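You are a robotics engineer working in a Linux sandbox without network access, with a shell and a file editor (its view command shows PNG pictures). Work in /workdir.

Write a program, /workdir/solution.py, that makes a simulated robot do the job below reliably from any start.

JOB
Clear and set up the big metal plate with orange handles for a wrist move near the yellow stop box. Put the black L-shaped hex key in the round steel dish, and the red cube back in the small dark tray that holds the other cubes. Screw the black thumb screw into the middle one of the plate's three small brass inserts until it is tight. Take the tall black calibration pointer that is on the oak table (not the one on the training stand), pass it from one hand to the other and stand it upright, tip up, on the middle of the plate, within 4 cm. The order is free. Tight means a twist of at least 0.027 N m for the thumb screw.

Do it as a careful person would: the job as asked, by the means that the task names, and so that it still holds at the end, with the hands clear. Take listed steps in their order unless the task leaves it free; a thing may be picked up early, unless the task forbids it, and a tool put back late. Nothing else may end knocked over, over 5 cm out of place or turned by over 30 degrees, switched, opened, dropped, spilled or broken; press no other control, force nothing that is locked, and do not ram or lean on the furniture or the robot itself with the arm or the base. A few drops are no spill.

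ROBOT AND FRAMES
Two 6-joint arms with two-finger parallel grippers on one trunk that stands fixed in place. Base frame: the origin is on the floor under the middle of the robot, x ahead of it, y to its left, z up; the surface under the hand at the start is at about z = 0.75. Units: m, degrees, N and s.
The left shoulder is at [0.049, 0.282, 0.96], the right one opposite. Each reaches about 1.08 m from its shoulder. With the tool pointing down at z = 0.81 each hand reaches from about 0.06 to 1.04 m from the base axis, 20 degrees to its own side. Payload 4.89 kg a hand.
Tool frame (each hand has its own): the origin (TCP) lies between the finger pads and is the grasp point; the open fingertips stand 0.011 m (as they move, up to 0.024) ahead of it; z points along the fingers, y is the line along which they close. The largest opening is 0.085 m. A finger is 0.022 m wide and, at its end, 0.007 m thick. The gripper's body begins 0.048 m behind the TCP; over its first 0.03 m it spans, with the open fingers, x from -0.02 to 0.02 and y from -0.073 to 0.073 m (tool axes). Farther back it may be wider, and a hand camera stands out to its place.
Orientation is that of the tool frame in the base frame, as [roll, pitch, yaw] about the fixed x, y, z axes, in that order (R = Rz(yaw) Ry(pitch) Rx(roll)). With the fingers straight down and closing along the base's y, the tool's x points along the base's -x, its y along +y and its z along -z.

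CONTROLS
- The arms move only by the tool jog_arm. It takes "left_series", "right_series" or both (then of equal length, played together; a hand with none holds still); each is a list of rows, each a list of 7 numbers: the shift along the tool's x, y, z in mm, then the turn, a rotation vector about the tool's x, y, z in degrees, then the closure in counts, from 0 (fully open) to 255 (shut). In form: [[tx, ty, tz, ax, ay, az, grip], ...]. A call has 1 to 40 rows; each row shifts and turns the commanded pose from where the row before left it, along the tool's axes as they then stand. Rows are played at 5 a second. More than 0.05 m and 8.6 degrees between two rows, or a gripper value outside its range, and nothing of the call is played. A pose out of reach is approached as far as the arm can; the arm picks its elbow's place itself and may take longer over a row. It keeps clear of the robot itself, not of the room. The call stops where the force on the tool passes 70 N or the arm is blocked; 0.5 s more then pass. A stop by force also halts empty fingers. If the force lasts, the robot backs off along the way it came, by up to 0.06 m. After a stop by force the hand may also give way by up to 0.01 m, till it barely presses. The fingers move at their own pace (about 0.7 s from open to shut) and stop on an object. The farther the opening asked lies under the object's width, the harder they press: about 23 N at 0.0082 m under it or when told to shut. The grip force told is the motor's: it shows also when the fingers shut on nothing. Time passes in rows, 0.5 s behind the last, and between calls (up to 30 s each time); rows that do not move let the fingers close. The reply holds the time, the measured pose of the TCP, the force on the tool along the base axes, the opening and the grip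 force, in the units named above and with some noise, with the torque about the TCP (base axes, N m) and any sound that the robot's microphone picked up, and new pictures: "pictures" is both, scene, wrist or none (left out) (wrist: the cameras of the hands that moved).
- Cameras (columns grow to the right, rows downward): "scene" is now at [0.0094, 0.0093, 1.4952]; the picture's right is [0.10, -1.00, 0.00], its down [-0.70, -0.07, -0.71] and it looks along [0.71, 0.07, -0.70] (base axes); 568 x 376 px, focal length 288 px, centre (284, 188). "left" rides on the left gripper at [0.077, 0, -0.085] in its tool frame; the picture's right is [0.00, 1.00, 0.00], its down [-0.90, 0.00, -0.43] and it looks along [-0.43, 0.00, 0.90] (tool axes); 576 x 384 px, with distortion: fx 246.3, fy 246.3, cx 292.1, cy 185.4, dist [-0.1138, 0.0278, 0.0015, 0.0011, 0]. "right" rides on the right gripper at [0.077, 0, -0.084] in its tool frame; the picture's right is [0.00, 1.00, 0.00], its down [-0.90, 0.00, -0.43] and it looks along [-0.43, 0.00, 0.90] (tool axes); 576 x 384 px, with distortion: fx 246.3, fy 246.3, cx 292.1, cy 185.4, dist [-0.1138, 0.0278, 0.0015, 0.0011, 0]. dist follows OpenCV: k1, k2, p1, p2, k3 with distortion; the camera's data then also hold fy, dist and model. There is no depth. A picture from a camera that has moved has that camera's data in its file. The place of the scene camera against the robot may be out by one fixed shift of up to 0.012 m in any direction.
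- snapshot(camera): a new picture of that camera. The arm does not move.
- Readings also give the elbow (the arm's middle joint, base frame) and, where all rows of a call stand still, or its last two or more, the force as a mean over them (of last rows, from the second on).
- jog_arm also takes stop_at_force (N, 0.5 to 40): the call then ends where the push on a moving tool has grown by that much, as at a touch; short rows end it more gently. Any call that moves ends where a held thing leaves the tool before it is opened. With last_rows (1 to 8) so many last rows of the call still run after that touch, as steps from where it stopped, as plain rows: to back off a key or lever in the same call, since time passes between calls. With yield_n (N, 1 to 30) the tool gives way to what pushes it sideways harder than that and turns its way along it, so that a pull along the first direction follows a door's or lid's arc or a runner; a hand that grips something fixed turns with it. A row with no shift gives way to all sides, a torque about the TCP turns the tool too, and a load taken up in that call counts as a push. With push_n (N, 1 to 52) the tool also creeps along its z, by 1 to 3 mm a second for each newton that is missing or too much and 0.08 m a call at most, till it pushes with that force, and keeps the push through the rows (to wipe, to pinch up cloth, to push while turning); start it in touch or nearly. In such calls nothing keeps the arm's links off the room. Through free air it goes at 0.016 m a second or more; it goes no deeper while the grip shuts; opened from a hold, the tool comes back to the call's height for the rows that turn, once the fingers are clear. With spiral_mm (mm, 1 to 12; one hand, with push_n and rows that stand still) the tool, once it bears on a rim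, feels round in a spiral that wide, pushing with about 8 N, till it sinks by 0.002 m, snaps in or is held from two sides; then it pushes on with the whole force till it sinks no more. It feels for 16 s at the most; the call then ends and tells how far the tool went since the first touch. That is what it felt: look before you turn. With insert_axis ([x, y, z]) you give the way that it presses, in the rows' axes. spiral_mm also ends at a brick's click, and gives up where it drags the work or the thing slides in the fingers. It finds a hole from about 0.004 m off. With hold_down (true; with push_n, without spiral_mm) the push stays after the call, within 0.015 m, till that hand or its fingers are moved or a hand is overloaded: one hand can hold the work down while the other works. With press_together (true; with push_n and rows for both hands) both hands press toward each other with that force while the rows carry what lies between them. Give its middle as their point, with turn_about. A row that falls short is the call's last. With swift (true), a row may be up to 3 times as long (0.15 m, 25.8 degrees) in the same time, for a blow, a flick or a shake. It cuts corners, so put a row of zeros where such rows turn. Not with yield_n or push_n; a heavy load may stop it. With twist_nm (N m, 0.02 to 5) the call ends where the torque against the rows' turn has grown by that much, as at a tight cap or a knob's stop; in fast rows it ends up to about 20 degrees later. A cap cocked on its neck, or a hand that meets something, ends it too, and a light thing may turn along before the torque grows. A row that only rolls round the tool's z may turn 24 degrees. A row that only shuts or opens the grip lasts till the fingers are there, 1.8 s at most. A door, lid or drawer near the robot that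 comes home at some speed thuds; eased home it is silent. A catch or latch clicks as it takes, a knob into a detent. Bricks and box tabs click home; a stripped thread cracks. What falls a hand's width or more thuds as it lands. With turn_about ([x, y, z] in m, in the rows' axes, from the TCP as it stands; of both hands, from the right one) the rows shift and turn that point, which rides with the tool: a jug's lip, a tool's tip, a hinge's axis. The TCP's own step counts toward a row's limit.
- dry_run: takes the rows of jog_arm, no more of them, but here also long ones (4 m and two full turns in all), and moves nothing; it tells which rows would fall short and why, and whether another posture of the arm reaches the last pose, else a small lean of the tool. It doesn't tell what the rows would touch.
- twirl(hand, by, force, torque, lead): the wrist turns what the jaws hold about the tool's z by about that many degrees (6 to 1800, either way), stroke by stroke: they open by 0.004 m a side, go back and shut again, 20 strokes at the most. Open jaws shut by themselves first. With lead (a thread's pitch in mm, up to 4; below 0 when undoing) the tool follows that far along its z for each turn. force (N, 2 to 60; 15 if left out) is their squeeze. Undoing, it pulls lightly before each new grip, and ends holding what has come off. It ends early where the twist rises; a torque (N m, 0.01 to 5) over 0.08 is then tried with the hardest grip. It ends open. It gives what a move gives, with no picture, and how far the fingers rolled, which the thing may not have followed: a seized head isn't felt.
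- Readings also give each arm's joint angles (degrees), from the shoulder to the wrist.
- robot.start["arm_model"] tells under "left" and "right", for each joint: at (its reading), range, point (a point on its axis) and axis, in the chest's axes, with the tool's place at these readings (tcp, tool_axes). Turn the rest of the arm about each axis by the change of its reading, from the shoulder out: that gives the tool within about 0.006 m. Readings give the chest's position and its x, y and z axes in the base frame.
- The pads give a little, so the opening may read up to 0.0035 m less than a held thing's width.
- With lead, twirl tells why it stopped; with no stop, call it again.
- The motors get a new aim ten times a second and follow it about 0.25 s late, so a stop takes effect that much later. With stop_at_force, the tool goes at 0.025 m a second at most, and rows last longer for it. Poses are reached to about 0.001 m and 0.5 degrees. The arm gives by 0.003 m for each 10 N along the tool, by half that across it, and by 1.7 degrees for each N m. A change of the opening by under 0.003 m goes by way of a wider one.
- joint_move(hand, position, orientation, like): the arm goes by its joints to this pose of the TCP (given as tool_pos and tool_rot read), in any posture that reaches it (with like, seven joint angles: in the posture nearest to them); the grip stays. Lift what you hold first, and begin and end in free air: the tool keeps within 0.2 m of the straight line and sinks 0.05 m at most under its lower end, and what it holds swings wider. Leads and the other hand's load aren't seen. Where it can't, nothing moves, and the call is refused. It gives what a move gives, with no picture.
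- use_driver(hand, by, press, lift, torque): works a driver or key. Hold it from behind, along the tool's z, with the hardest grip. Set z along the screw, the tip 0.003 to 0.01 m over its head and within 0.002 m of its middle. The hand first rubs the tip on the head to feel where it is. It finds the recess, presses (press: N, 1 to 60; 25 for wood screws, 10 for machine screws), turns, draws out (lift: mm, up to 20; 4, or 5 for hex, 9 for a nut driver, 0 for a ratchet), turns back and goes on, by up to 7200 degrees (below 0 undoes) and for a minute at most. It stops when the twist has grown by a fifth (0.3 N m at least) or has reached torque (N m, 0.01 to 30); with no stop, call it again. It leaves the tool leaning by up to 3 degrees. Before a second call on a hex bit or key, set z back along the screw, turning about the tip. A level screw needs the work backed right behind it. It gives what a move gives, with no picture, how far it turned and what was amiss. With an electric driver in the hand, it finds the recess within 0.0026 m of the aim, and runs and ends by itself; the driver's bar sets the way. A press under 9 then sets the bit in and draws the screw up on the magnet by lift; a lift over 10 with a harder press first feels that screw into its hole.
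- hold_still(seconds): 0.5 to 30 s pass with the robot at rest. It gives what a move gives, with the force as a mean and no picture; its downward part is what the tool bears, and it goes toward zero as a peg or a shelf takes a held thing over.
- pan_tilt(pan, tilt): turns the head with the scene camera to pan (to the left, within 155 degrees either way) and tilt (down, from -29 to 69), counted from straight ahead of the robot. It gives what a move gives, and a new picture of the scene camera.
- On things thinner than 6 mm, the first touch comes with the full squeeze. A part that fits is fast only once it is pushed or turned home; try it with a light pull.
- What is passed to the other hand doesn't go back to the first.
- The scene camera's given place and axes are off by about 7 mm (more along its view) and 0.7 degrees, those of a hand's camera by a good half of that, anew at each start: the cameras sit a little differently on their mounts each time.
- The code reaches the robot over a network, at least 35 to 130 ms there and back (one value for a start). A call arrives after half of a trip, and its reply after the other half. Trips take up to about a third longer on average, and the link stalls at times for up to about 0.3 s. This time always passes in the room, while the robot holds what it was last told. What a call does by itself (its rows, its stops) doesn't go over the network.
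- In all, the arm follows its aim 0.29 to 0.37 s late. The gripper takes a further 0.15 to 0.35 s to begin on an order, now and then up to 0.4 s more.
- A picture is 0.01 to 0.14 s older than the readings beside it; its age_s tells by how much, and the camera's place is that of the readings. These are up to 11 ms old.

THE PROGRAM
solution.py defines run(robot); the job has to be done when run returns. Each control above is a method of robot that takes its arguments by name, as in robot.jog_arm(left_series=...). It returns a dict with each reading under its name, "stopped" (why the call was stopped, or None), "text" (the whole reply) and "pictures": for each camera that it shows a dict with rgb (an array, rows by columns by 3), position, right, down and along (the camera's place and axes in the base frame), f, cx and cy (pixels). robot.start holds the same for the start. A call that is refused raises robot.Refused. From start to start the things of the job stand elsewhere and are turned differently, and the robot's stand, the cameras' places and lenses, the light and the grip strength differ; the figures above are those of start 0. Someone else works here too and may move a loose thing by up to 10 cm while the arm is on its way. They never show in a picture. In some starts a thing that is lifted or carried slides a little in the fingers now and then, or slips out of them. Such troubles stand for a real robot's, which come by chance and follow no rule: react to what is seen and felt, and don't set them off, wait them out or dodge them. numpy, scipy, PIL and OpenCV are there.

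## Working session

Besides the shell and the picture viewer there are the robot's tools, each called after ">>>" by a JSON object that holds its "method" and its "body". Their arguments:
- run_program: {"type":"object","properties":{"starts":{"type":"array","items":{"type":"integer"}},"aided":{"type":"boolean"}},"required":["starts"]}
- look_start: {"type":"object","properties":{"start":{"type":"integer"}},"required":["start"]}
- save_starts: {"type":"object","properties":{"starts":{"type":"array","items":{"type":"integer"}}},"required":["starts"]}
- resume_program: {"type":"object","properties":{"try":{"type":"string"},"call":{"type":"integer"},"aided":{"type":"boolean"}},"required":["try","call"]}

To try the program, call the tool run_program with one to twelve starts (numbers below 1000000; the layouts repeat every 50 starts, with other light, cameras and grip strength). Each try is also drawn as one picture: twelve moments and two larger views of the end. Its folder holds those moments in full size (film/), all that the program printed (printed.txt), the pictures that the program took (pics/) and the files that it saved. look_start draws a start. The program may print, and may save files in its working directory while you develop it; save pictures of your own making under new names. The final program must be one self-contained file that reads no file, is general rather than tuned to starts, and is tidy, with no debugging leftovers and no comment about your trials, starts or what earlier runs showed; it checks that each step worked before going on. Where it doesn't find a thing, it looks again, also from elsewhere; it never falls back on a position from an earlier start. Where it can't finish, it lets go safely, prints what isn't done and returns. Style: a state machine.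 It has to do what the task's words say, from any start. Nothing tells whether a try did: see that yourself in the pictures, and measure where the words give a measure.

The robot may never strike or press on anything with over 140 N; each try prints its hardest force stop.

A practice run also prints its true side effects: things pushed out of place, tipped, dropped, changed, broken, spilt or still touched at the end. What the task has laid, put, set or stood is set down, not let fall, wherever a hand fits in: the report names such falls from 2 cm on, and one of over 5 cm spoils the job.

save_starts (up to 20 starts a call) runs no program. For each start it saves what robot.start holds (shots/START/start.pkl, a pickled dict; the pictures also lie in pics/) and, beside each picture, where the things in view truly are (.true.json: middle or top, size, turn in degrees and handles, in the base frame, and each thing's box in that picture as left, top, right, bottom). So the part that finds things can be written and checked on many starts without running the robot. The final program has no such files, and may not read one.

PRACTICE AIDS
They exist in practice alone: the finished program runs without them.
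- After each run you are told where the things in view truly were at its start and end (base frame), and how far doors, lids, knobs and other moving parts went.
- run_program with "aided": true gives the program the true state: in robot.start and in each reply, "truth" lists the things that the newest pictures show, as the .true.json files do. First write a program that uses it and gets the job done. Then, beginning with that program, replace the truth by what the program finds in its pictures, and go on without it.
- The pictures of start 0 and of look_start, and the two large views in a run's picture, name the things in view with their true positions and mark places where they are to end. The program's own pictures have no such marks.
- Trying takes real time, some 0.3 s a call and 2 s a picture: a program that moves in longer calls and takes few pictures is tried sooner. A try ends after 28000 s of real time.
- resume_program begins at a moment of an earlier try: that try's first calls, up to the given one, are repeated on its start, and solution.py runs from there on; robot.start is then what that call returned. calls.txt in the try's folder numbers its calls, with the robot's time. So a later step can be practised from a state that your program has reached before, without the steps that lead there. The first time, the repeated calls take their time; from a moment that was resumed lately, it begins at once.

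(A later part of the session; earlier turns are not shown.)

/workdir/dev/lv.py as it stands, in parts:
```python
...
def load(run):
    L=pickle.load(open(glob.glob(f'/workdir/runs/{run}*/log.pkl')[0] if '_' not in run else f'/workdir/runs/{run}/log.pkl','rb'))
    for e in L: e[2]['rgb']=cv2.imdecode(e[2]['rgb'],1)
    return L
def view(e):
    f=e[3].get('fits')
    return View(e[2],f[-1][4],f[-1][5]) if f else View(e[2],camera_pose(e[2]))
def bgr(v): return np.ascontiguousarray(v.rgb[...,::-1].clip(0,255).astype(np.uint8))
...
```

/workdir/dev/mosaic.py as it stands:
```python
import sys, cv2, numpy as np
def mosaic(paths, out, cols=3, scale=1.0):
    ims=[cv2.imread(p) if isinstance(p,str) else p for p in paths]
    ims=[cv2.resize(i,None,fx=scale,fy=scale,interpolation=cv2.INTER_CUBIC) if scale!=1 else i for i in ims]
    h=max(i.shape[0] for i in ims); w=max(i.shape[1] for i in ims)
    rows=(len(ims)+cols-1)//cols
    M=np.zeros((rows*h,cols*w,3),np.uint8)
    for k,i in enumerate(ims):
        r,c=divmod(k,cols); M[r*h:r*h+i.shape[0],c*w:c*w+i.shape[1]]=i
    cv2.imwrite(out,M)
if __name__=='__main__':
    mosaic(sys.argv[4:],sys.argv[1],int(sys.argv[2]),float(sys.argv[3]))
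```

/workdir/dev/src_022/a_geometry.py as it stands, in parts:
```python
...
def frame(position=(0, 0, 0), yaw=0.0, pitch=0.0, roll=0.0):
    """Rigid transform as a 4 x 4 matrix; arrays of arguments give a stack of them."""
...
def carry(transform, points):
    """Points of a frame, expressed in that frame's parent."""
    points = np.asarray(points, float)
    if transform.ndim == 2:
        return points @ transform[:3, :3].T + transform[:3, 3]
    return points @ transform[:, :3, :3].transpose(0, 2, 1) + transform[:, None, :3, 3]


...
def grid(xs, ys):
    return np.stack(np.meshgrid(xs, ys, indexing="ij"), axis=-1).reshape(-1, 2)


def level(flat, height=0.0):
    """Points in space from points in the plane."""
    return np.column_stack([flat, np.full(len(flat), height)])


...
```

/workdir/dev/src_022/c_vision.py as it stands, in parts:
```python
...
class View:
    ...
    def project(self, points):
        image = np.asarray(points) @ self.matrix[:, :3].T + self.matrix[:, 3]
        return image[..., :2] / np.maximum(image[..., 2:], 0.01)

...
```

>>> {"method": "run_program", "body": {"starts": [158,159,160,161,162,163], "aided": true}}

```text
start 158: the program ran to its end; ended at 756 s after 393 calls; force stops 0; side effects: none; picture: runs/023_start158/film.png
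truly, at the start (base frame, m): hex key middle [0.82, -0.08, 0.784], turned -90.0 degrees; parts dish top [0.319, -0.256, 0.764], turned 179.0 degrees; red practice cube middle [0.8, 0.09, 0.797], turned -90.0 degrees; cube tray top [0.512, 0.285, 0.752], turned -90.0 degrees; middle threaded brass insert middle [0.679, 0.027, 0.778], turned -90.0 degrees; calibration pointer middle [0.432, -0.038, 0.818], turned 138.0 degrees; fixture plate middle [0.857, 0.09, 0.785], turned -90.0 degrees; yellow box stop release knob middle [0.685, 0.297, 0.874], turned to -0.0 degrees (shut 0.0, open 40.0); yellow stop box middle [0.685, 0.304, 0.823], turned -90.0 degrees; yellow practice cube middle [0.531, 0.323, 0.768], turned -91.0 degrees; black practice cube middle [0.531, 0.285, 0.768], turned -89.0 degrees; blue practice cube middle [0.493, 0.285, 0.768], turned -90.0 degrees; cube tray middle [0.512, 0.285, 0.758], turned -90.0 degrees; green practice cube middle [0.493, 0.247, 0.768], turned -88.0 degrees; steel parts dish middle [0.319, -0.256, 0.771], turned 179.0 degrees
truly, at the end (base frame, m): hex key middle [0.319, -0.255, 0.766], turned -179.0 degrees; parts dish top [0.319, -0.256, 0.764], turned 179.0 degrees; red practice cube middle [0.528, 0.246, 0.768], turned -91.0 degrees; cube tray top [0.512, 0.285, 0.752], turned -90.0 degrees; calibration pointer middle [0.855, 0.089, 0.85], turned 0.0 degrees; fixture plate middle [0.857, 0.09, 0.785], turned -90.0 degrees; turntable power switch middle [0.302, -0.75, 0.823], turned to 0.0 degrees (shut 0.0, open 60.0); turntable mode switch middle [0.302, -0.805, 0.823], turned to 0.0 degrees (shut 0.0, open 60.0); yellow practice cube middle [0.531, 0.323, 0.768], turned -91.0 degrees; blue practice cube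 middle [0.493, 0.285, 0.768], turned -90.0 degrees; black practice cube middle [0.532, 0.291, 0.768], turned -91.0 degrees; steel parts dish middle [0.319, -0.256, 0.771], turned 179.0 degrees; cube tray middle [0.512, 0.285, 0.758], turned -90.0 degrees; yellow box stop release knob middle [0.685, 0.297, 0.874], turned to -0.0 degrees (shut 0.0, open 40.0); green practice cube middle [0.493, 0.247, 0.768], turned -88.0 degrees; turntable disc middle [0.445, -0.86, 0.822], turned to 0.0 degrees (shut 0.0, open 360.0)
truly, parts that move: yellow box stop release knob turns from 0 (shut) to 40 (open) degrees: -0 at the start, -0 to -0 on the way, -0 at the end; turntable disc turns from 0 (shut) to 360 (open) degrees: 0 at the start, 0 to 0 on the way, 0 at the end; turntable power switch turns from 0 (shut) to 60 (open) degrees: 0 at the start, 0 to 0 on the way, 0 at the end; yellow box stop button slides from 0 (shut) to 5 (open) mm: -0 at the start, -0 to -0 on the way, -0 at the end; turntable mode switch turns from 0 (shut) to 60 (open) degrees: 0 at the start, 0 to 0 on the way, 0 at the end
PLACE: the hex key slipped out of the right hand
PICK: the hex key slipped out of the right hand
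PLACE: the red cube slipped out of the left hand
SEAT: the thumb screw slipped out of the left hand
All done.

start 159: the program ran to its end; ended at 817 s after 415 calls; force stops 0; side effects: hex key was let fall 5 cm into its place; picture: runs/023_start159/film.png
truly, at the start (base frame, m): hex key middle [0.87, -0.13, 0.784], turned -90.0 degrees; parts dish top [0.491, -0.212, 0.764], turned 119.0 degrees; red practice cube middle [0.85, 0.04, 0.797], turned -90.0 degrees; cube tray top [0.562, 0.235, 0.752], turned -90.0 degrees; calibration pointer middle [0.295, -0.125, 0.818], turned 21.0 degrees; fixture plate middle [0.907, 0.04, 0.785], turned -90.0 degrees; steel parts dish middle [0.491, -0.212, 0.771], turned 119.0 degrees; yellow box stop release knob middle [0.735, 0.247, 0.874], turned to -0.0 degrees (shut 0.0, open 40.0); blue practice cube middle [0.543, 0.235, 0.768], turned -90.0 degrees; green practice cube middle [0.543, 0.197, 0.768], turned -88.0 degrees; black practice cube middle [0.581, 0.235, 0.768], turned -89.0 degrees; yellow practice cube middle [0.581, 0.273, 0.768], turned -91.0 degrees; cube tray middle [0.562, 0.235, 0.758], turned -90.0 degrees; yellow stop box middle [0.735, 0.254, 0.823], turned -90.0 degrees; thumb screw middle [0.45, 0.07, 0.764], turned -90.0 degrees
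truly, at the end (base frame, m): hex key middle [0.661, -0.121, 0.752], turned -115.0 degrees; parts dish top [0.491, -0.212, 0.764], turned 119.0 degrees; red practice cube middle [0.543, 0.275, 0.768], turned -90.0 degrees; cube tray top [0.562, 0.235, 0.752], turned -90.0 degrees; calibration pointer middle [0.907, 0.039, 0.85], turned 110.0 degrees; fixture plate middle [0.907, 0.04, 0.785], turned -90.0 degrees; turntable power switch middle [0.352, -0.8, 0.823], turned to 0.0 degrees (shut 0.0, open 60.0); turntable mode switch middle [0.352, -0.855, 0.823], turned to 0.0 degrees (shut 0.0, open 60.0)
truly, parts that move: yellow box stop release knob turns from 0 (shut) to 40 (open) degrees: -0 at the start, -0 to -0 on the way, -0 at the end; yellow box stop button slides from 0 (shut) to 5 (open) mm: -0 at the start, -0 to -0 on the way, -0 at the end; mouse wheel turns from 0 (shut) to 360 (open) degrees: -0 at the start, -0 to -0 on the way, -0 at the end; turntable power switch turns from 0 (shut) to 60 (open) degrees: 0 at the start, 0 to 0 on the way, 0 at the end; turntable mode switch turns from 0 (shut) to 60 (open) degrees: 0 at the start, 0 to 0 on the way, 0 at the end
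PLACE: the hex key slipped out of the right hand
PICK: no room to take the hex key
PICK: no room to take the hex key
PICK: no room to take the hex key
PLACE: the red cube slipped out of the left hand
PLACE: the pointer slipped out of the left hand
SEAT: the thumb screw slipped out of the left hand
PICK: no room to take the hex key
PICK: no room to take the hex key
PICK: no room to take the hex key
PICK: no room to take the hex key
PICK: no room to take the hex key
PICK: no room to take the hex key
PICK: no room to take the hex key
Not done: hex key.

start 160: the program ran to its end; ended at 796 s after 397 calls; force stops 0; side effects: none; picture: runs/023_start160/film.png
truly, at the start (base frame, m): hex key middle [0.87, -0.08, 0.784], turned -90.0 degrees; parts dish top [0.355, -0.243, 0.764], turned 105.0 degrees; red practice cube middle [0.85, 0.09, 0.797], turned -90.0 degrees; cube tray top [0.562, 0.285, 0.752], turned -90.0 degrees; middle threaded brass insert middle [0.729, 0.027, 0.778], turned -90.0 degrees; calibration pointer middle [0.352, 0.105, 0.818], turned 13.0 degrees; fixture plate middle [0.907, 0.09, 0.785], turned -90.0 degrees; yellow box stop release knob middle [0.735, 0.297, 0.874], turned to -0.0 degrees (shut 0.0, open 40.0); yellow stop box middle [0.735, 0.304, 0.823], turned -90.0 degrees; black practice cube middle [0.581, 0.285, 0.768], turned -89.0 degrees; yellow practice cube middle [0.581, 0.323, 0.768], turned -91.0 degrees; blue practice cube middle [0.543, 0.285, 0.768], turned -90.0 degrees; green practice cube middle [0.543, 0.247, 0.768], turned -88.0 degrees; cube tray middle [0.562, 0.285, 0.758], turned -90.0 degrees; steel parts dish middle [0.355, -0.243, 0.771], turned 105.0 degrees; thumb screw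 middle [0.45, 0.12, 0.764], turned -90.0 degrees
truly, at the end (base frame, m): hex key middle [0.352, -0.243, 0.766], turned -115.0 degrees; parts dish top [0.355, -0.243, 0.764], turned 106.0 degrees; red practice cube middle [0.579, 0.246, 0.768], turned -91.0 degrees; cube tray top [0.562, 0.285, 0.752], turned -90.0 degrees; calibration pointer middle [0.906, 0.089, 0.85], turned 72.0 degrees; fixture plate middle [0.907, 0.09, 0.785], turned -90.0 degrees; turntable power switch middle [0.352, -0.75, 0.823], turned to 0.0 degrees (shut 0.0, open 60.0); turntable mode switch middle [0.352, -0.805, 0.823], turned to 0.0 degrees (shut 0.0, open 60.0); steel parts dish middle [0.355, -0.243, 0.771], turned 106.0 degrees; yellow practice cube middle [0.581, 0.323, 0.768], turned -91.0 degrees; blue practice cube middle [0.543, 0.285, 0.768], turned -90.0 degrees; turntable speed switch middle [0.352, -0.86, 0.823], turned to 0.0 degrees (shut 0.0, open 60.0)
truly, parts that move: yellow box stop release knob turns from 0 (shut) to 40 (open) degrees: -0 at the start, -0 to -0 on the way, -0 at the end; turntable power switch turns from 0 (shut) to 60 (open) degrees: 0 at the start, 0 to 0 on the way, 0 at the end; yellow box stop button slides from 0 (shut) to 5 (open) mm: -0 at the start, -0 to -0 on the way, -0 at the end; mouse wheel turns from 0 (shut) to 360 (open) degrees: -0 at the start, -0 to -0 on the way, -0 at the end; turntable mode switch turns from 0 (shut) to 60 (open) degrees: 0 at the start, 0 to 0 on the way, 0 at the end; turntable speed switch turns from 0 (shut) to 60 (open) degrees: 0 at the start, 0 to 0 on the way, 0 at the end
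PLACE: the hex key slipped out of the right hand
PLACE: the red cube slipped out of the left hand
HAND_OVER: the pointer slipped out of the left hand
SEAT: the thumb screw slipped out of the left hand
All done.

start 161: the program ran to its end; ended at 1284 s after 568 calls; force stops 0; side effects: hex key was dropped, not set down; hex key was let fall 5 cm into its place; picture: runs/023_start161/film.png
truly, at the start (base frame, m): hex key middle [0.82, -0.13, 0.784], turned -90.0 degrees; parts dish top [0.412, -0.461, 0.764], turned 109.0 degrees; red practice cube middle [0.8, 0.04, 0.797], turned -90.0 degrees; cube tray top [0.512, 0.235, 0.752], turned -90.0 degrees; calibration pointer middle [0.468, -0.028, 0.818], turned -18.0 degrees; fixture plate middle [0.857, 0.04, 0.785], turned -90.0 degrees; yellow box stop release knob middle [0.685, 0.247, 0.874], turned to -0.0 degrees (shut 0.0, open 40.0); yellow stop box middle [0.685, 0.254, 0.823], turned -90.0 degrees; black practice cube middle [0.531, 0.235, 0.768], turned -89.0 degrees; yellow practice cube middle [0.531, 0.273, 0.768], turned -91.0 degrees; green practice cube middle [0.493, 0.197, 0.768], turned -88.0 degrees; blue practice cube middle [0.493, 0.235, 0.768], turned -90.0 degrees; cube tray middle [0.512, 0.235, 0.758], turned -90.0 degrees; thumb screw middle [0.4, 0.07, 0.764], turned -90.0 degrees
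truly, at the end (base frame, m): hex key middle [0.631, -0.485, 0.752], turned -134.0 degrees; parts dish top [0.412, -0.461, 0.764], turned 109.0 degrees; red practice cube middle [0.494, 0.274, 0.768], turned -91.0 degrees; cube tray top [0.512, 0.235, 0.752], turned -90.0 degrees; calibration pointer middle [0.858, 0.038, 0.85], turned 150.0 degrees; fixture plate middle [0.857, 0.04, 0.785], turned -90.0 degrees; steel parts dish middle [0.412, -0.461, 0.771], turned 109.0 degrees; turntable power switch middle [0.302, -0.8, 0.823], turned to 0.0 degrees (shut 0.0, open 60.0); yellow practice cube middle [0.531, 0.273, 0.768], turned -91.0 degrees; turntable mode switch middle [0.302, -0.855, 0.823], turned to 0.0 degrees (shut 0.0, open 60.0)
truly, parts that move: yellow box stop release knob turns from 0 (shut) to 40 (open) degrees: -0 at the start, -0 to -0 on the way, -0 at the end; turntable power switch turns from 0 (shut) to 60 (open) degrees: 0 at the start, 0 to 0 on the way, 0 at the end; turntable mode switch turns from 0 (shut) to 60 (open) degrees: 0 at the start, 0 to 0 on the way, 0 at the end; yellow box stop button slides from 0 (shut) to 5 (open) mm: -0 at the start, -0 to -0 on the way, -0 at the end; turntable disc turns from 0 (shut) to 360 (open) degrees: 0 at the start, 0 to 0 on the way, 0 at the end; mouse wheel turns from 0 (shut) to 360 (open) degrees: -0 at the start, -0 to -0 on the way, -0 at the end; laptop lid turns from 0 (shut) to 113 (open) degrees: 113.1 at the start, 113.1 to 113.1 on the way, 113.1 at the end; laptop enter key slides from 0 (shut) to 1 (open) mm: -0 at the start, -0 to -0 on the way, -0 at the end
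PLACE: the hex key slipped out of the right hand
PICK: no room to take the hex key
PICK: no room to take the hex key
PICK: no room to take the hex key
PLACE: the red cube slipped out of the left hand
SEAT: the thumb screw slipped out of the left hand
PICK: no room to take the hex key
PICK: no room to take the hex key
PICK: no room to take the hex key
PICK: no room to take the hex key
PICK: no room to take the hex key
PICK: no room to take the hex key
FIND: the hex key is nowhere to be seen
Not done: hex key.

start 162: the program ran to its end; ended at 733 s after 352 calls; force stops 0; side effects: none; picture: runs/023_start162/film.png
truly, at the start (base frame, m): hex key middle [0.92, -0.13, 0.784], turned -90.0 degrees; parts dish top [0.48, -0.365, 0.764], turned 31.0 degrees; red practice cube middle [0.9, 0.04, 0.797], turned -90.0 degrees; cube tray top [0.612, 0.235, 0.752], turned -90.0 degrees; calibration pointer middle [0.445, 0.009, 0.818], turned -69.0 degrees; fixture plate middle [0.957, 0.04, 0.785], turned -90.0 degrees; yellow box stop release knob middle [0.785, 0.246, 0.874], turned to -0.0 degrees (shut 0.0, open 40.0); yellow stop box middle [0.785, 0.254, 0.823], turned -90.0 degrees; black practice cube middle [0.631, 0.235, 0.768], turned -89.0 degrees; green practice cube middle [0.593, 0.197, 0.768], turned -88.0 degrees; blue practice cube middle [0.593, 0.235, 0.768], turned -90.0 degrees; yellow practice cube middle [0.631, 0.273, 0.768], turned -91.0 degrees; cube tray middle [0.612, 0.235, 0.758], turned -90.0 degrees; thumb screw middle [0.5, 0.07, 0.764], turned -90.0 degrees; steel parts dish middle [0.48, -0.365, 0.771], turned 31.0 degrees
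truly, at the end (base frame, m): hex key middle [0.48, -0.366, 0.766], turned -58.0 degrees; parts dish top [0.48, -0.365, 0.764], turned 31.0 degrees; red practice cube middle [0.594, 0.275, 0.768], turned -90.0 degrees; cube tray top [0.612, 0.235, 0.752], turned -90.0 degrees; calibration pointer middle [0.957, 0.039, 0.85], turned 160.0 degrees; fixture plate middle [0.957, 0.04, 0.785], turned -90.0 degrees; steel parts dish middle [0.48, -0.365, 0.771], turned 31.0 degrees; turntable power switch middle [0.402, -0.8, 0.823], turned to 0.0 degrees (shut 0.0, open 60.0); turntable mode switch middle [0.402, -0.855, 0.823], turned to 0.0 degrees (shut 0.0, open 60.0)
truly, parts that move: yellow box stop release knob turns from 0 (shut) to 40 (open) degrees: -0 at the start, -0 to -0 on the way, -0 at the end; yellow box stop button slides from 0 (shut) to 5 (open) mm: -0 at the start, -0 to -0 on the way, -0 at the end; mouse wheel turns from 0 (shut) to 360 (open) degrees: -0 at the start, -0 to -0 on the way, -0 at the end; turntable power switch turns from 0 (shut) to 60 (open) degrees: 0 at the start, 0 to 0 on the way, 0 at the end; turntable mode switch turns from 0 (shut) to 60 (open) degrees: 0 at the start, 0 to 0 on the way, 0 at the end
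PLACE: the hex key slipped out of the right hand
PICK: the hex key is no longer where it was
PLACE: the hex key slipped out of the right hand
PLACE: the red cube slipped out of the left hand
PLACE: the pointer slipped out of the right hand
SEAT: the thumb screw slipped out of the left hand
All done.

start 163: the program ran to its end; ended at 763 s after 373 calls; force stops 0; side effects: none; picture: runs/023_start163/film.png
truly, at the start (base frame, m): hex key middle [0.87, -0.08, 0.784], turned -90.0 degrees; parts dish top [0.488, -0.272, 0.764], turned 148.0 degrees; red practice cube middle [0.85, 0.09, 0.797], turned -90.0 degrees; cube tray top [0.562, 0.285, 0.752], turned -90.0 degrees; calibration pointer middle [0.416, 0.05, 0.818], turned -23.0 degrees; fixture plate middle [0.907, 0.09, 0.785], turned -90.0 degrees; blue practice cube middle [0.543, 0.285, 0.768], turned -90.0 degrees; green practice cube middle [0.543, 0.247, 0.768], turned -88.0 degrees; black practice cube middle [0.581, 0.285, 0.768], turned -89.0 degrees; yellow box stop release knob middle [0.735, 0.297, 0.874], turned to -0.0 degrees (shut 0.0, open 40.0); yellow practice cube middle [0.581, 0.323, 0.768], turned -91.0 degrees; cube tray middle [0.562, 0.285, 0.758], turned -90.0 degrees; thumb screw middle [0.45, 0.12, 0.764], turned -90.0 degrees; yellow stop box middle [0.735, 0.304, 0.823], turned -90.0 degrees; steel parts dish middle [0.488, -0.272, 0.771], turned 148.0 degrees
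truly, at the end (base frame, m): hex key middle [0.49, -0.273, 0.766], turned -54.0 degrees; parts dish top [0.488, -0.272, 0.764], turned 147.0 degrees; red practice cube middle [0.541, 0.322, 0.768], turned -90.0 degrees; cube tray top [0.562, 0.285, 0.752], turned -90.0 degrees; calibration pointer middle [0.906, 0.088, 0.85], turned -54.0 degrees; fixture plate middle [0.907, 0.09, 0.785], turned -90.0 degrees; turntable power switch middle [0.352, -0.75, 0.823], turned to 0.0 degrees (shut 0.0, open 60.0); turntable mode switch middle [0.352, -0.805, 0.823], turned to 0.0 degrees (shut 0.0, open 60.0); steel parts dish middle [0.488, -0.272, 0.771], turned 147.0 degrees; yellow practice cube middle [0.582, 0.323, 0.768], turned -91.0 degrees; blue practice cube middle [0.543, 0.285, 0.768], turned -90.0 degrees; turntable speed switch middle [0.352, -0.86, 0.823], turned to 0.0 degrees (shut 0.0, open 60.0)
truly, parts that move: yellow box stop release knob turns from 0 (shut) to 40 (open) degrees: -0 at the start, -0 to -0 on the way, -0 at the end; turntable power switch turns from 0 (shut) to 60 (open) degrees: 0 at the start, 0 to 0 on the way, 0 at the end; turntable mode switch turns from 0 (shut) to 60 (open) degrees: 0 at the start, 0 to 0 on the way, 0 at the end; turntable speed switch turns from 0 (shut) to 60 (open) degrees: 0 at the start, 0 to 0 on the way, 0 at the end; yellow box stop button slides from 0 (shut) to 5 (open) mm: -0 at the start, -0 to -0 on the way, -0 at the end; mouse wheel turns from 0 (shut) to 360 (open) degrees: -0 at the start, -0 to -0 on the way, -0 at the end
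PLACE: the hex key slipped out of the right hand
PLACE: the hex key slipped out of the right hand
PLACE: the red cube slipped out of the left hand
PLACE: the pointer slipped out of the right hand
SEAT: the thumb screw slipped out of the left hand
All done.
```

```bash
cd /workdir && cat dev/lg.sh dev/lv.py | head -60; for r in 159 161; do grep -n -E "INDUCED|hex key" runs/023_start$r/log.txt | cut -c1-190 | sed -n 1,40p | tail -26; echo; done
```

```text
#!/bin/bash
# lg.sh run t0 t1 [all]
f=$(ls /workdir/runs/$1*/log.txt | head -1); [ -f /workdir/runs/$1/log.txt ] && f=/workdir/runs/$1/log.txt
if [ -n "$4" ]; then awk -v a=$2 -v b=$3 '$1>=a && $1<=b' $f | sed 's/jog_arm //; s/  */ /g; s/stop_at_force/saf/' | cut -c1-${W:-170}
else awk -v a=$2 -v b=$3 '$1>=a && $1<=b' $f | grep -v -E "jog_arm|STATE CHOOSE|slots|pan_tilt" | sed 's/  */ /g' | cut -c1-${W:-150}; fi
"""lv.py run cols scale idx|tag ... : shows logged pictures with the fitted outlines"""
import pickle,sys,glob,time
exec('\n'.join(open(f).read() for f in sorted(glob.glob('/workdir/dev/src/[a-d]_*.py'))))
from mosaic import mosaic
THINGS={t.name:t for t in make_things()}
NAMES={'plate':'fixture plate','dish':'steel parts dish','tray':'cube tray','hex key':'hex key','red cube':'red practice cube','thumb screw':'thumb screw','pointer':'calibration pointer'}
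def load(run):
    L=pickle.load(open(glob.glob(f'/workdir/runs/{run}*/log.pkl')[0] if '_' not in run else f'/workdir/runs/{run}/log.pkl','rb'))
    for e in L: e[2]['rgb']=cv2.imdecode(e[2]['rgb'],1)
    return L
def view(e):
    f=e[3].get('fits')
    return View(e[2],f[-1][4],f[-1][5]) if f else View(e[2],camera_pose(e[2]))
def bgr(v): return np.ascontiguousarray(v.rgb[...,::-1].clip(0,255).astype(np.uint8))
def draw(v,im,parts,col):
    for p in parts: cv2.polylines(im,[cv2.convexHull(np.round(v.project(p)*16).astype(np.int32))],True,col,1,cv2.LINE_AA,4)
def picture(i,e,outline=True):
    v=view(e); im=bgr(v)
    for name,ok,pose,*_ in e[3].get('fits',[]):
        if pose is not None and outline: draw(v,im,[carry(pose,p) for p in THINGS[name].seen],(0,255,0) if ok else (0,0,255))
    cv2.putText(im,f'{i} {e[0]} {e[3]["t"]}',(5,15),0,0.5,(0,255,255),1); return im
if __name__=='__main__':
    a=sys.argv; L=load(a[1]); sel=a[4:]
    mosaic([picture(i,e,'raw' not in sel) for i,e in enumerate(L) if not sel or str(i) in sel or any(s in e[0] for s in sel)],'/workdir/dev/m.png',int(a[2]),float(a[3]))
111:  183.5   spot hex key OK 0.78 at [ 0.6606 -0.1211  0.7521] yaw -116 upright err [-0.4 -0.1  0.1] pic#29 cpu 0.8
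116:  190.4   spot3 hex key OK 0.59 at [ 0.6607 -0.1215  0.7521] yaw -116 upright err [-0.3 -0.5  0.1] pic#29 cpu 2.1
119:  195.4   spot hex key OK 0.78 at [ 0.6611 -0.1212  0.7521] yaw -116 upright err [ 0.1 -0.2  0.1] pic#32 cpu 0.6
122:  198.9   spot hex key OK 0.79 at [ 0.661  -0.1214  0.7521] yaw -116 upright err [-0.  -0.4  0.1] pic#33 cpu 0.5
127:  205.6   spot3 hex key OK 0.58 at [ 0.6609 -0.1216  0.7521] yaw -116 upright err [-0.1 -0.6  0.1] pic#33 cpu 1.9
130:  212.5   spot hex key OK 0.70 at [ 0.6557 -0.1265  0.7521] yaw -116 upright err [-5.3 -5.5  0.1] pic#36 cpu 1.5
133:  218.5   spot hex key OK 0.82 at [ 0.6613 -0.1211  0.7521] yaw -116 upright err [ 0.3 -0.1  0.1] pic#37 cpu 0.5
138:  225.2   spot3 hex key OK 0.79 at [ 0.6614 -0.1211  0.7521] yaw -116 upright err [ 0.4 -0.1  0.1] pic#37 cpu 2.4
139:  225.2 STATE PICK hex key
140:  225.2 SETBACK pick no room to take the hex key
141:  225.2 STATE RECOVER hex key
142:  225.2 STATE FIND hex key
148:  233.9   spot hex key OK 0.81 at [ 0.6613 -0.1213  0.7521] yaw -116 upright err [ 0.3 -0.3  0.1] pic#41 cpu 0.6
153:  240.2   spot3 hex key OK 0.79 at [ 0.6611 -0.1212  0.7521] yaw -116 upright err [ 0.1 -0.2  0.1] pic#41 cpu 2.2
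154:  240.2 STATE PICK hex key
155:  240.2 SETBACK pick no room to take the hex key
156:  240.2 STATE RECOVER hex key
157:  240.2 STATE FIND hex key
163:  248.6   spot hex key OK 0.83 at [ 0.6613 -0.1211  0.7521] yaw -116 upright err [ 0.3 -0.1  0.1] pic#45 cpu 0.6
166:  252.1   spot2 hex key OK 0.78 at [ 0.661  -0.121   0.7521] yaw -116 upright err [-0.  -0.   0.1] pic#45 cpu 1.3
167:  252.1 STATE PICK hex key
168:  252.1 SETBACK pick no room to take the hex key
169:  252.1 STATE RECOVER hex key
170:  252.1 STATE FIND hex key
176:  260.3   spot hex key OK 0.82 at [ 0.6612 -0.1211  0.7521] yaw -116 upright err [ 0.2 -0.1  0.1] pic#48 cpu 0.5
179:  263.2   spot2 hex key OK 0.79 at [ 0.6611 -0.1211  0.7521] yaw -116 upright err [ 0.1 -0.1  0.1] pic#48 cpu 0.9

108:  234.2   spot hex key OK 0.56 at [ 0.6061 -0.5105  0.7521] yaw -134 upright err [-24.9 -25.5   0.1] pic#28 cpu 0.5
111:  239.2   spot hex key OK 0.44 at [ 0.6072 -0.4669  0.7521] yaw 46 upright err [-23.8  18.1   0.1] pic#29 cpu 0.3
114:  243.1   spot hex key OK 0.44 at [ 0.6273 -0.4885  0.7521] yaw 46 flipped err [-3.7 -3.5  0.1] pic#30 cpu 0.7
117:  247.3   spot hex key OK 0.43 at [ 0.627  -0.4888  0.7521] yaw 46 flipped err [-4.  -3.8  0.1] pic#31 cpu 0.2
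122:  254.5   spot3 hex key OK 0.46 at [ 0.6101 -0.4711  0.7601] yaw 49 hooked err [-20.9  13.9   8.1] pic#31 cpu 0.6
125:  261.8   spot hex key OK 0.52 at [ 0.2721 -0.4464  0.7521] yaw -54 flipped err [-358.9   38.6    0.1] pic#34 cpu 2.9
128:  267.7   spot hex key NO 0.37 at [ 0.2721 -0.4464  0.7521] yaw -54 flipped err [-358.9   38.6    0.1] pic#35 cpu 0.5
131:  275.9   spot hex key OK 0.58 at [ 0.6071 -0.5094  0.7521] yaw -134 upright err [-23.9 -24.4   0.1] pic#36 cpu 0.4
134:  280.5   spot hex key OK 0.49 at [ 0.6106 -0.4632  0.7521] yaw 46 upright err [-20.4  21.8   0.1] pic#37 cpu 0.4
137:  283.9   spot hex key OK 0.49 at [ 0.6103 -0.463   0.7521] yaw 46 upright err [-20.7  22.    0.1] pic#38 cpu 0.2
142:  291.2   spot3 hex key OK 0.77 at [ 0.6171 -0.4769  0.7537] yaw 55 hooked PROPPED err [-13.9   8.1   1.7] pic#38 cpu 0.6
143:  291.2 STATE PICK hex key
144:  291.2 SETBACK pick no room to take the hex key
145:  291.2 STATE RECOVER hex key
146:  291.2 STATE FIND hex key
152:  299.6   spot hex key OK 0.48 at [ 0.6104 -0.4629  0.7521] yaw 46 upright err [-20.6  22.1   0.1] pic#42 cpu 0.2
157:  306.1   spot3 hex key OK 0.77 at [ 0.6178 -0.4767  0.7526] yaw 52 hooked PROPPED err [-13.2   8.3   0.6] pic#42 cpu 0.5
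158:  306.1 STATE PICK hex key
159:  306.1 SETBACK pick no room to take the hex key
160:  306.1 STATE RECOVER hex key
161:  306.1 STATE FIND hex key
167:  314.1   spot hex key OK 0.45 at [ 0.6081 -0.465   0.7521] yaw 46 upright err [-22.9  20.    0.1] pic#46 cpu 0.2
172:  320.1   spot3 hex key OK 0.76 at [ 0.6157 -0.4758  0.7574] yaw 54 hooked PROPPED err [-15.3   9.2   5.4] pic#46 cpu 0.7
173:  320.1 STATE PICK hex key
174:  320.1 SETBACK pick no room to take the hex key
175:  320.1 STATE RECOVER hex key
```

```bash
cd /workdir/dev && python3 lv.py 023_start159 2 1 37 38 39 45 raw && cp m.png m1.png && python3 lv.py 023_start161 2 1 28 30 38 39 raw && cp m.png m2.png; grep -E "INDUCED|SOUND" ../runs/023_start159/log.txt ../runs/023_start161/log.txt | cut -c1-220
```

```text
../runs/023_start159/log.txt:  161.8 INDUCED DROP hex key [ 0.6147 -0.1101  0.8321 60.     -0.    ]
../runs/023_start159/log.txt:  308.0 INDUCED DROP red cube [ 0.5918  0.2591  0.847  -0.6718 -0.1   ]
../runs/023_start159/log.txt:  512.5 INDUCED DROP pointer [  0.6614  -0.03     0.9242 -76.9386  41.9838]
../runs/023_start159/log.txt:  631.4 INDUCED DROP thumb screw [  0.6724  -0.0043   0.8636 -39.0963   0.    ]
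../runs/023_start161/log.txt:  164.8 INDUCED DROP hex key [ 0.5451 -0.4354  0.8324 60.     -0.    ]
../runs/023_start161/log.txt:  373.2 INDUCED DROP red cube [ 0.5431  0.2431  0.8472 -0.252   0.    ]
../runs/023_start161/log.txt:  537.4 INDUCED DROP pointer [  0.4743  -0.0123   0.8594 -40.2032 -55.0002]
../runs/023_start161/log.txt:  678.7 INDUCED DROP thumb screw [  0.5845   0.0082   0.8638 -38.5703   0.0662]
```

View /workdir/dev/m1.png

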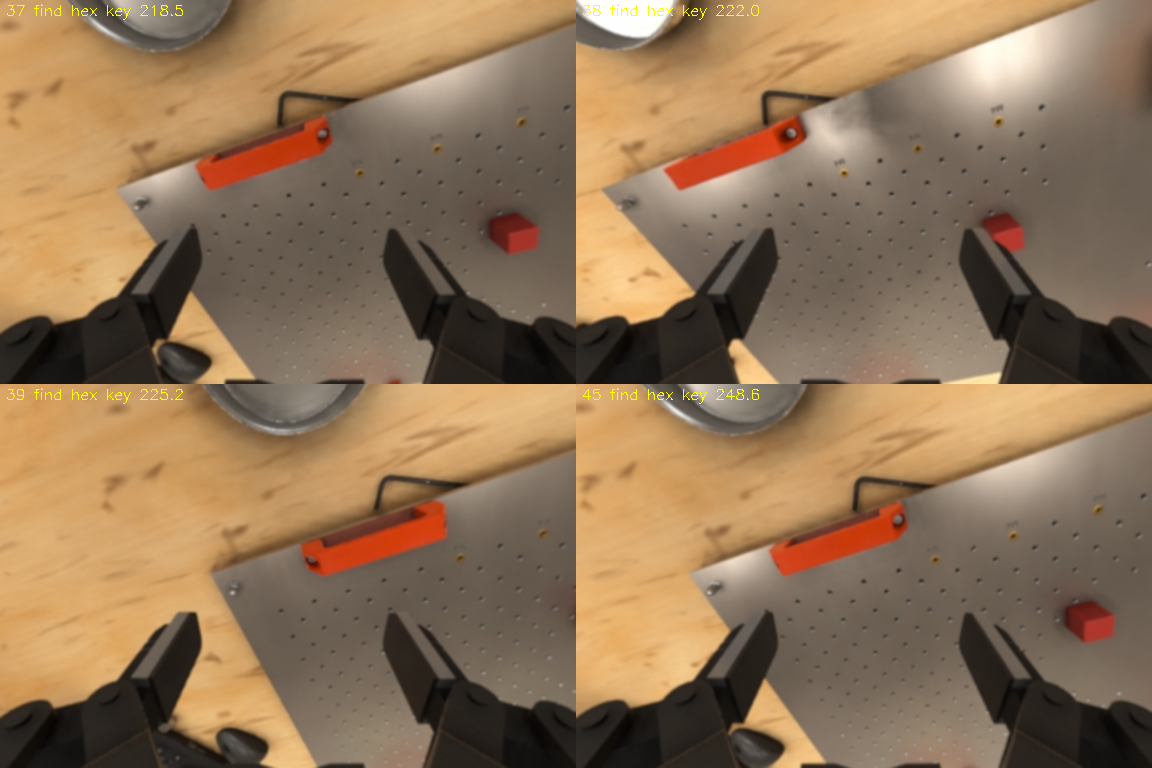

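View /workdir/dev/m2.png

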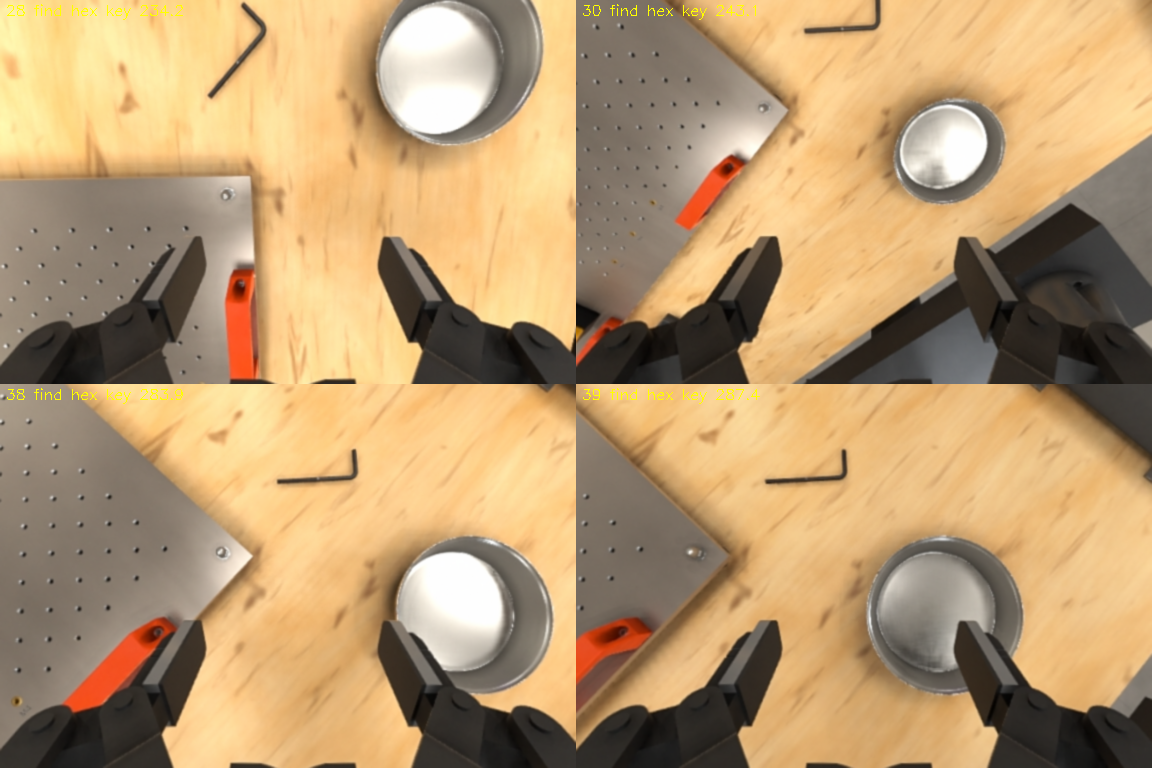

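```bash
cd /workdir/dev && cat > top.py <<'EOF'
import sys,json,glob
from lv import *
def top(run,sel,z=0.0):
    L=load(run); plate=None
    for e in L:
        for f in e[3].get('fits',[]):
            if f[0]=='plate': plate=f[2]
    tr=[t for t in L[0][3]['truth'] if t['name']=='fixture plate'][0]['centre']
    P=frame([tr[0],tr[1],0.75])
    xs=np.arange(0.45,-0.85,-0.002); ys=np.arange(0.6,-1.15,-0.002)
    pts=carry(P,level(grid(xs,ys),z)); out=[]
    for i in sel:
        v=view(L[i]); px=v.project(pts).reshape(len(xs),len(ys),2).astype(np.float32)
        im=cv2.remap(bgr(v),px[...,0],px[...,1],cv2.INTER_LINEAR)
        def uv(x,y): return int(round((0.6-y)/0.002)),int(round((0.45-x)/0.002))
        for x in np.arange(-0.8,0.45,0.1): cv2.putText(im,f'{x:.1f}',uv(x,0.6),0,0.35,(0,255,255),1); cv2.line(im,uv(x,0.54),uv(x,0.52),(0,255,255))
        for y in np.arange(-1.1,0.6,0.1): cv2.putText(im,f'{y:.1f}',uv(0.43,y),0,0.35,(0,255,255),1); cv2.line(im,uv(0.42,y),uv(0.40,y),(0,255,255))
        for b in BESIDE_WORK_AREA: cv2.rectangle(im,uv(*b.min(0)[:2]),uv(*b.max(0)[:2]),(0,0,255))
        cv2.rectangle(im,uv(*WORK_AREA[0]),uv(*WORK_AREA[1]),(0,255,0))
        out.append(im)
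    return out
if __name__=='__main__':
    cv2.imwrite('m.png',np.vstack([top(r,[0])[0] for r in sys.argv[1:]]))
EOF
python3 top.py 023_start161 023_start162; python3 - <<'EOF'
import pickle,glob,numpy as np
seen={}
for f in glob.glob('/workdir/runs/023*/log.pkl')+glob.glob('/workdir/runs/022*/log.pkl'):
    L=pickle.load(open(f,'rb')); p=[t for t in L[0][3]['truth'] if t['name']=='fixture plate'][0]['centre']
    for e in L:
        for t in e[3].get('truth') or []:
            if 'centre' in t and not any(k in t['name'] for k in('cube','key','screw','pointer','dish')) or 'laptop' in t['name'] and 'centre' in t:
                seen.setdefault(t['name'],[]).append((*np.round(np.array(t['centre'])-[p[0],p[1],.75],3),str(t.get('size'))))
for k,v in seen.items(): print(k,len(v),list(set(v))[:3])
EOF
```

```text
middle threaded brass insert 1092 [(np.float64(-0.178), np.float64(-0.063), np.float64(0.028), '[0.01, 0.006, 0.008]')]
fixture plate 1384 [(np.float64(0.0), np.float64(0.0), np.float64(0.035), '[0.796, 0.498, 0.071]')]
yellow box stop release knob 1033 [(np.float64(-0.172), np.float64(0.207), np.float64(0.124), 'None'), (np.float64(-0.172), np.float64(0.206), np.float64(0.124), 'None')]
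yellow stop box 987 [(np.float64(-0.172), np.float64(0.214), np.float64(0.073), '[0.089, 0.072, 0.081]')]
turntable power switch 39 [(np.float64(-0.555), np.float64(-0.84), np.float64(0.073), 'None')]
yellow box stop button 161 [(np.float64(-0.172), np.float64(0.207), np.float64(0.112), 'None'), (np.float64(-0.172), np.float64(0.206), np.float64(0.112), 'None')]
stop box cord 163 [(np.float64(-0.229), np.float64(0.429), np.float64(-0.106), 'None'), (np.float64(-0.229), np.float64(0.43), np.float64(-0.106), 'None')]
mouse wheel 49 [(np.float64(0.059), np.float64(-0.529), np.float64(0.019), 'None')]
computer mouse 133 [(np.float64(0.081), np.float64(-0.515), np.float64(0.018), '[0.06, 0.1, 0.035]')]
memory stick 38 [(np.float64(-0.016), np.float64(-0.606), np.float64(0.01), '[0.016, 0.007, 0.032]')]
mobile phone 14 [(np.float64(0.159), np.float64(-0.607), np.float64(0.023), '[0.071, 0.142, 0.009]')]
turntable disc 18 [(np.float64(-0.412), np.float64(-0.95), np.float64(0.072), 'None')]
turntable mode switch 14 [(np.float64(-0.555), np.float64(-0.895), np.float64(0.073), 'None')]
laptop power key 3 [(np.float64(-0.04), np.float64(-0.674), np.float64(0.019), 'None')]
laptop enter key 9 [(np.float64(0.03), np.float64(-0.648), np.float64(0.019), 'None')]
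laptop lid 5 [(np.float64(-0.035), np.float64(-0.813), np.float64(0.125), 'None')]
turntable speed switch 3 [(np.float64(-0.555), np.float64(-0.95), np.float64(0.073), 'None')]
```

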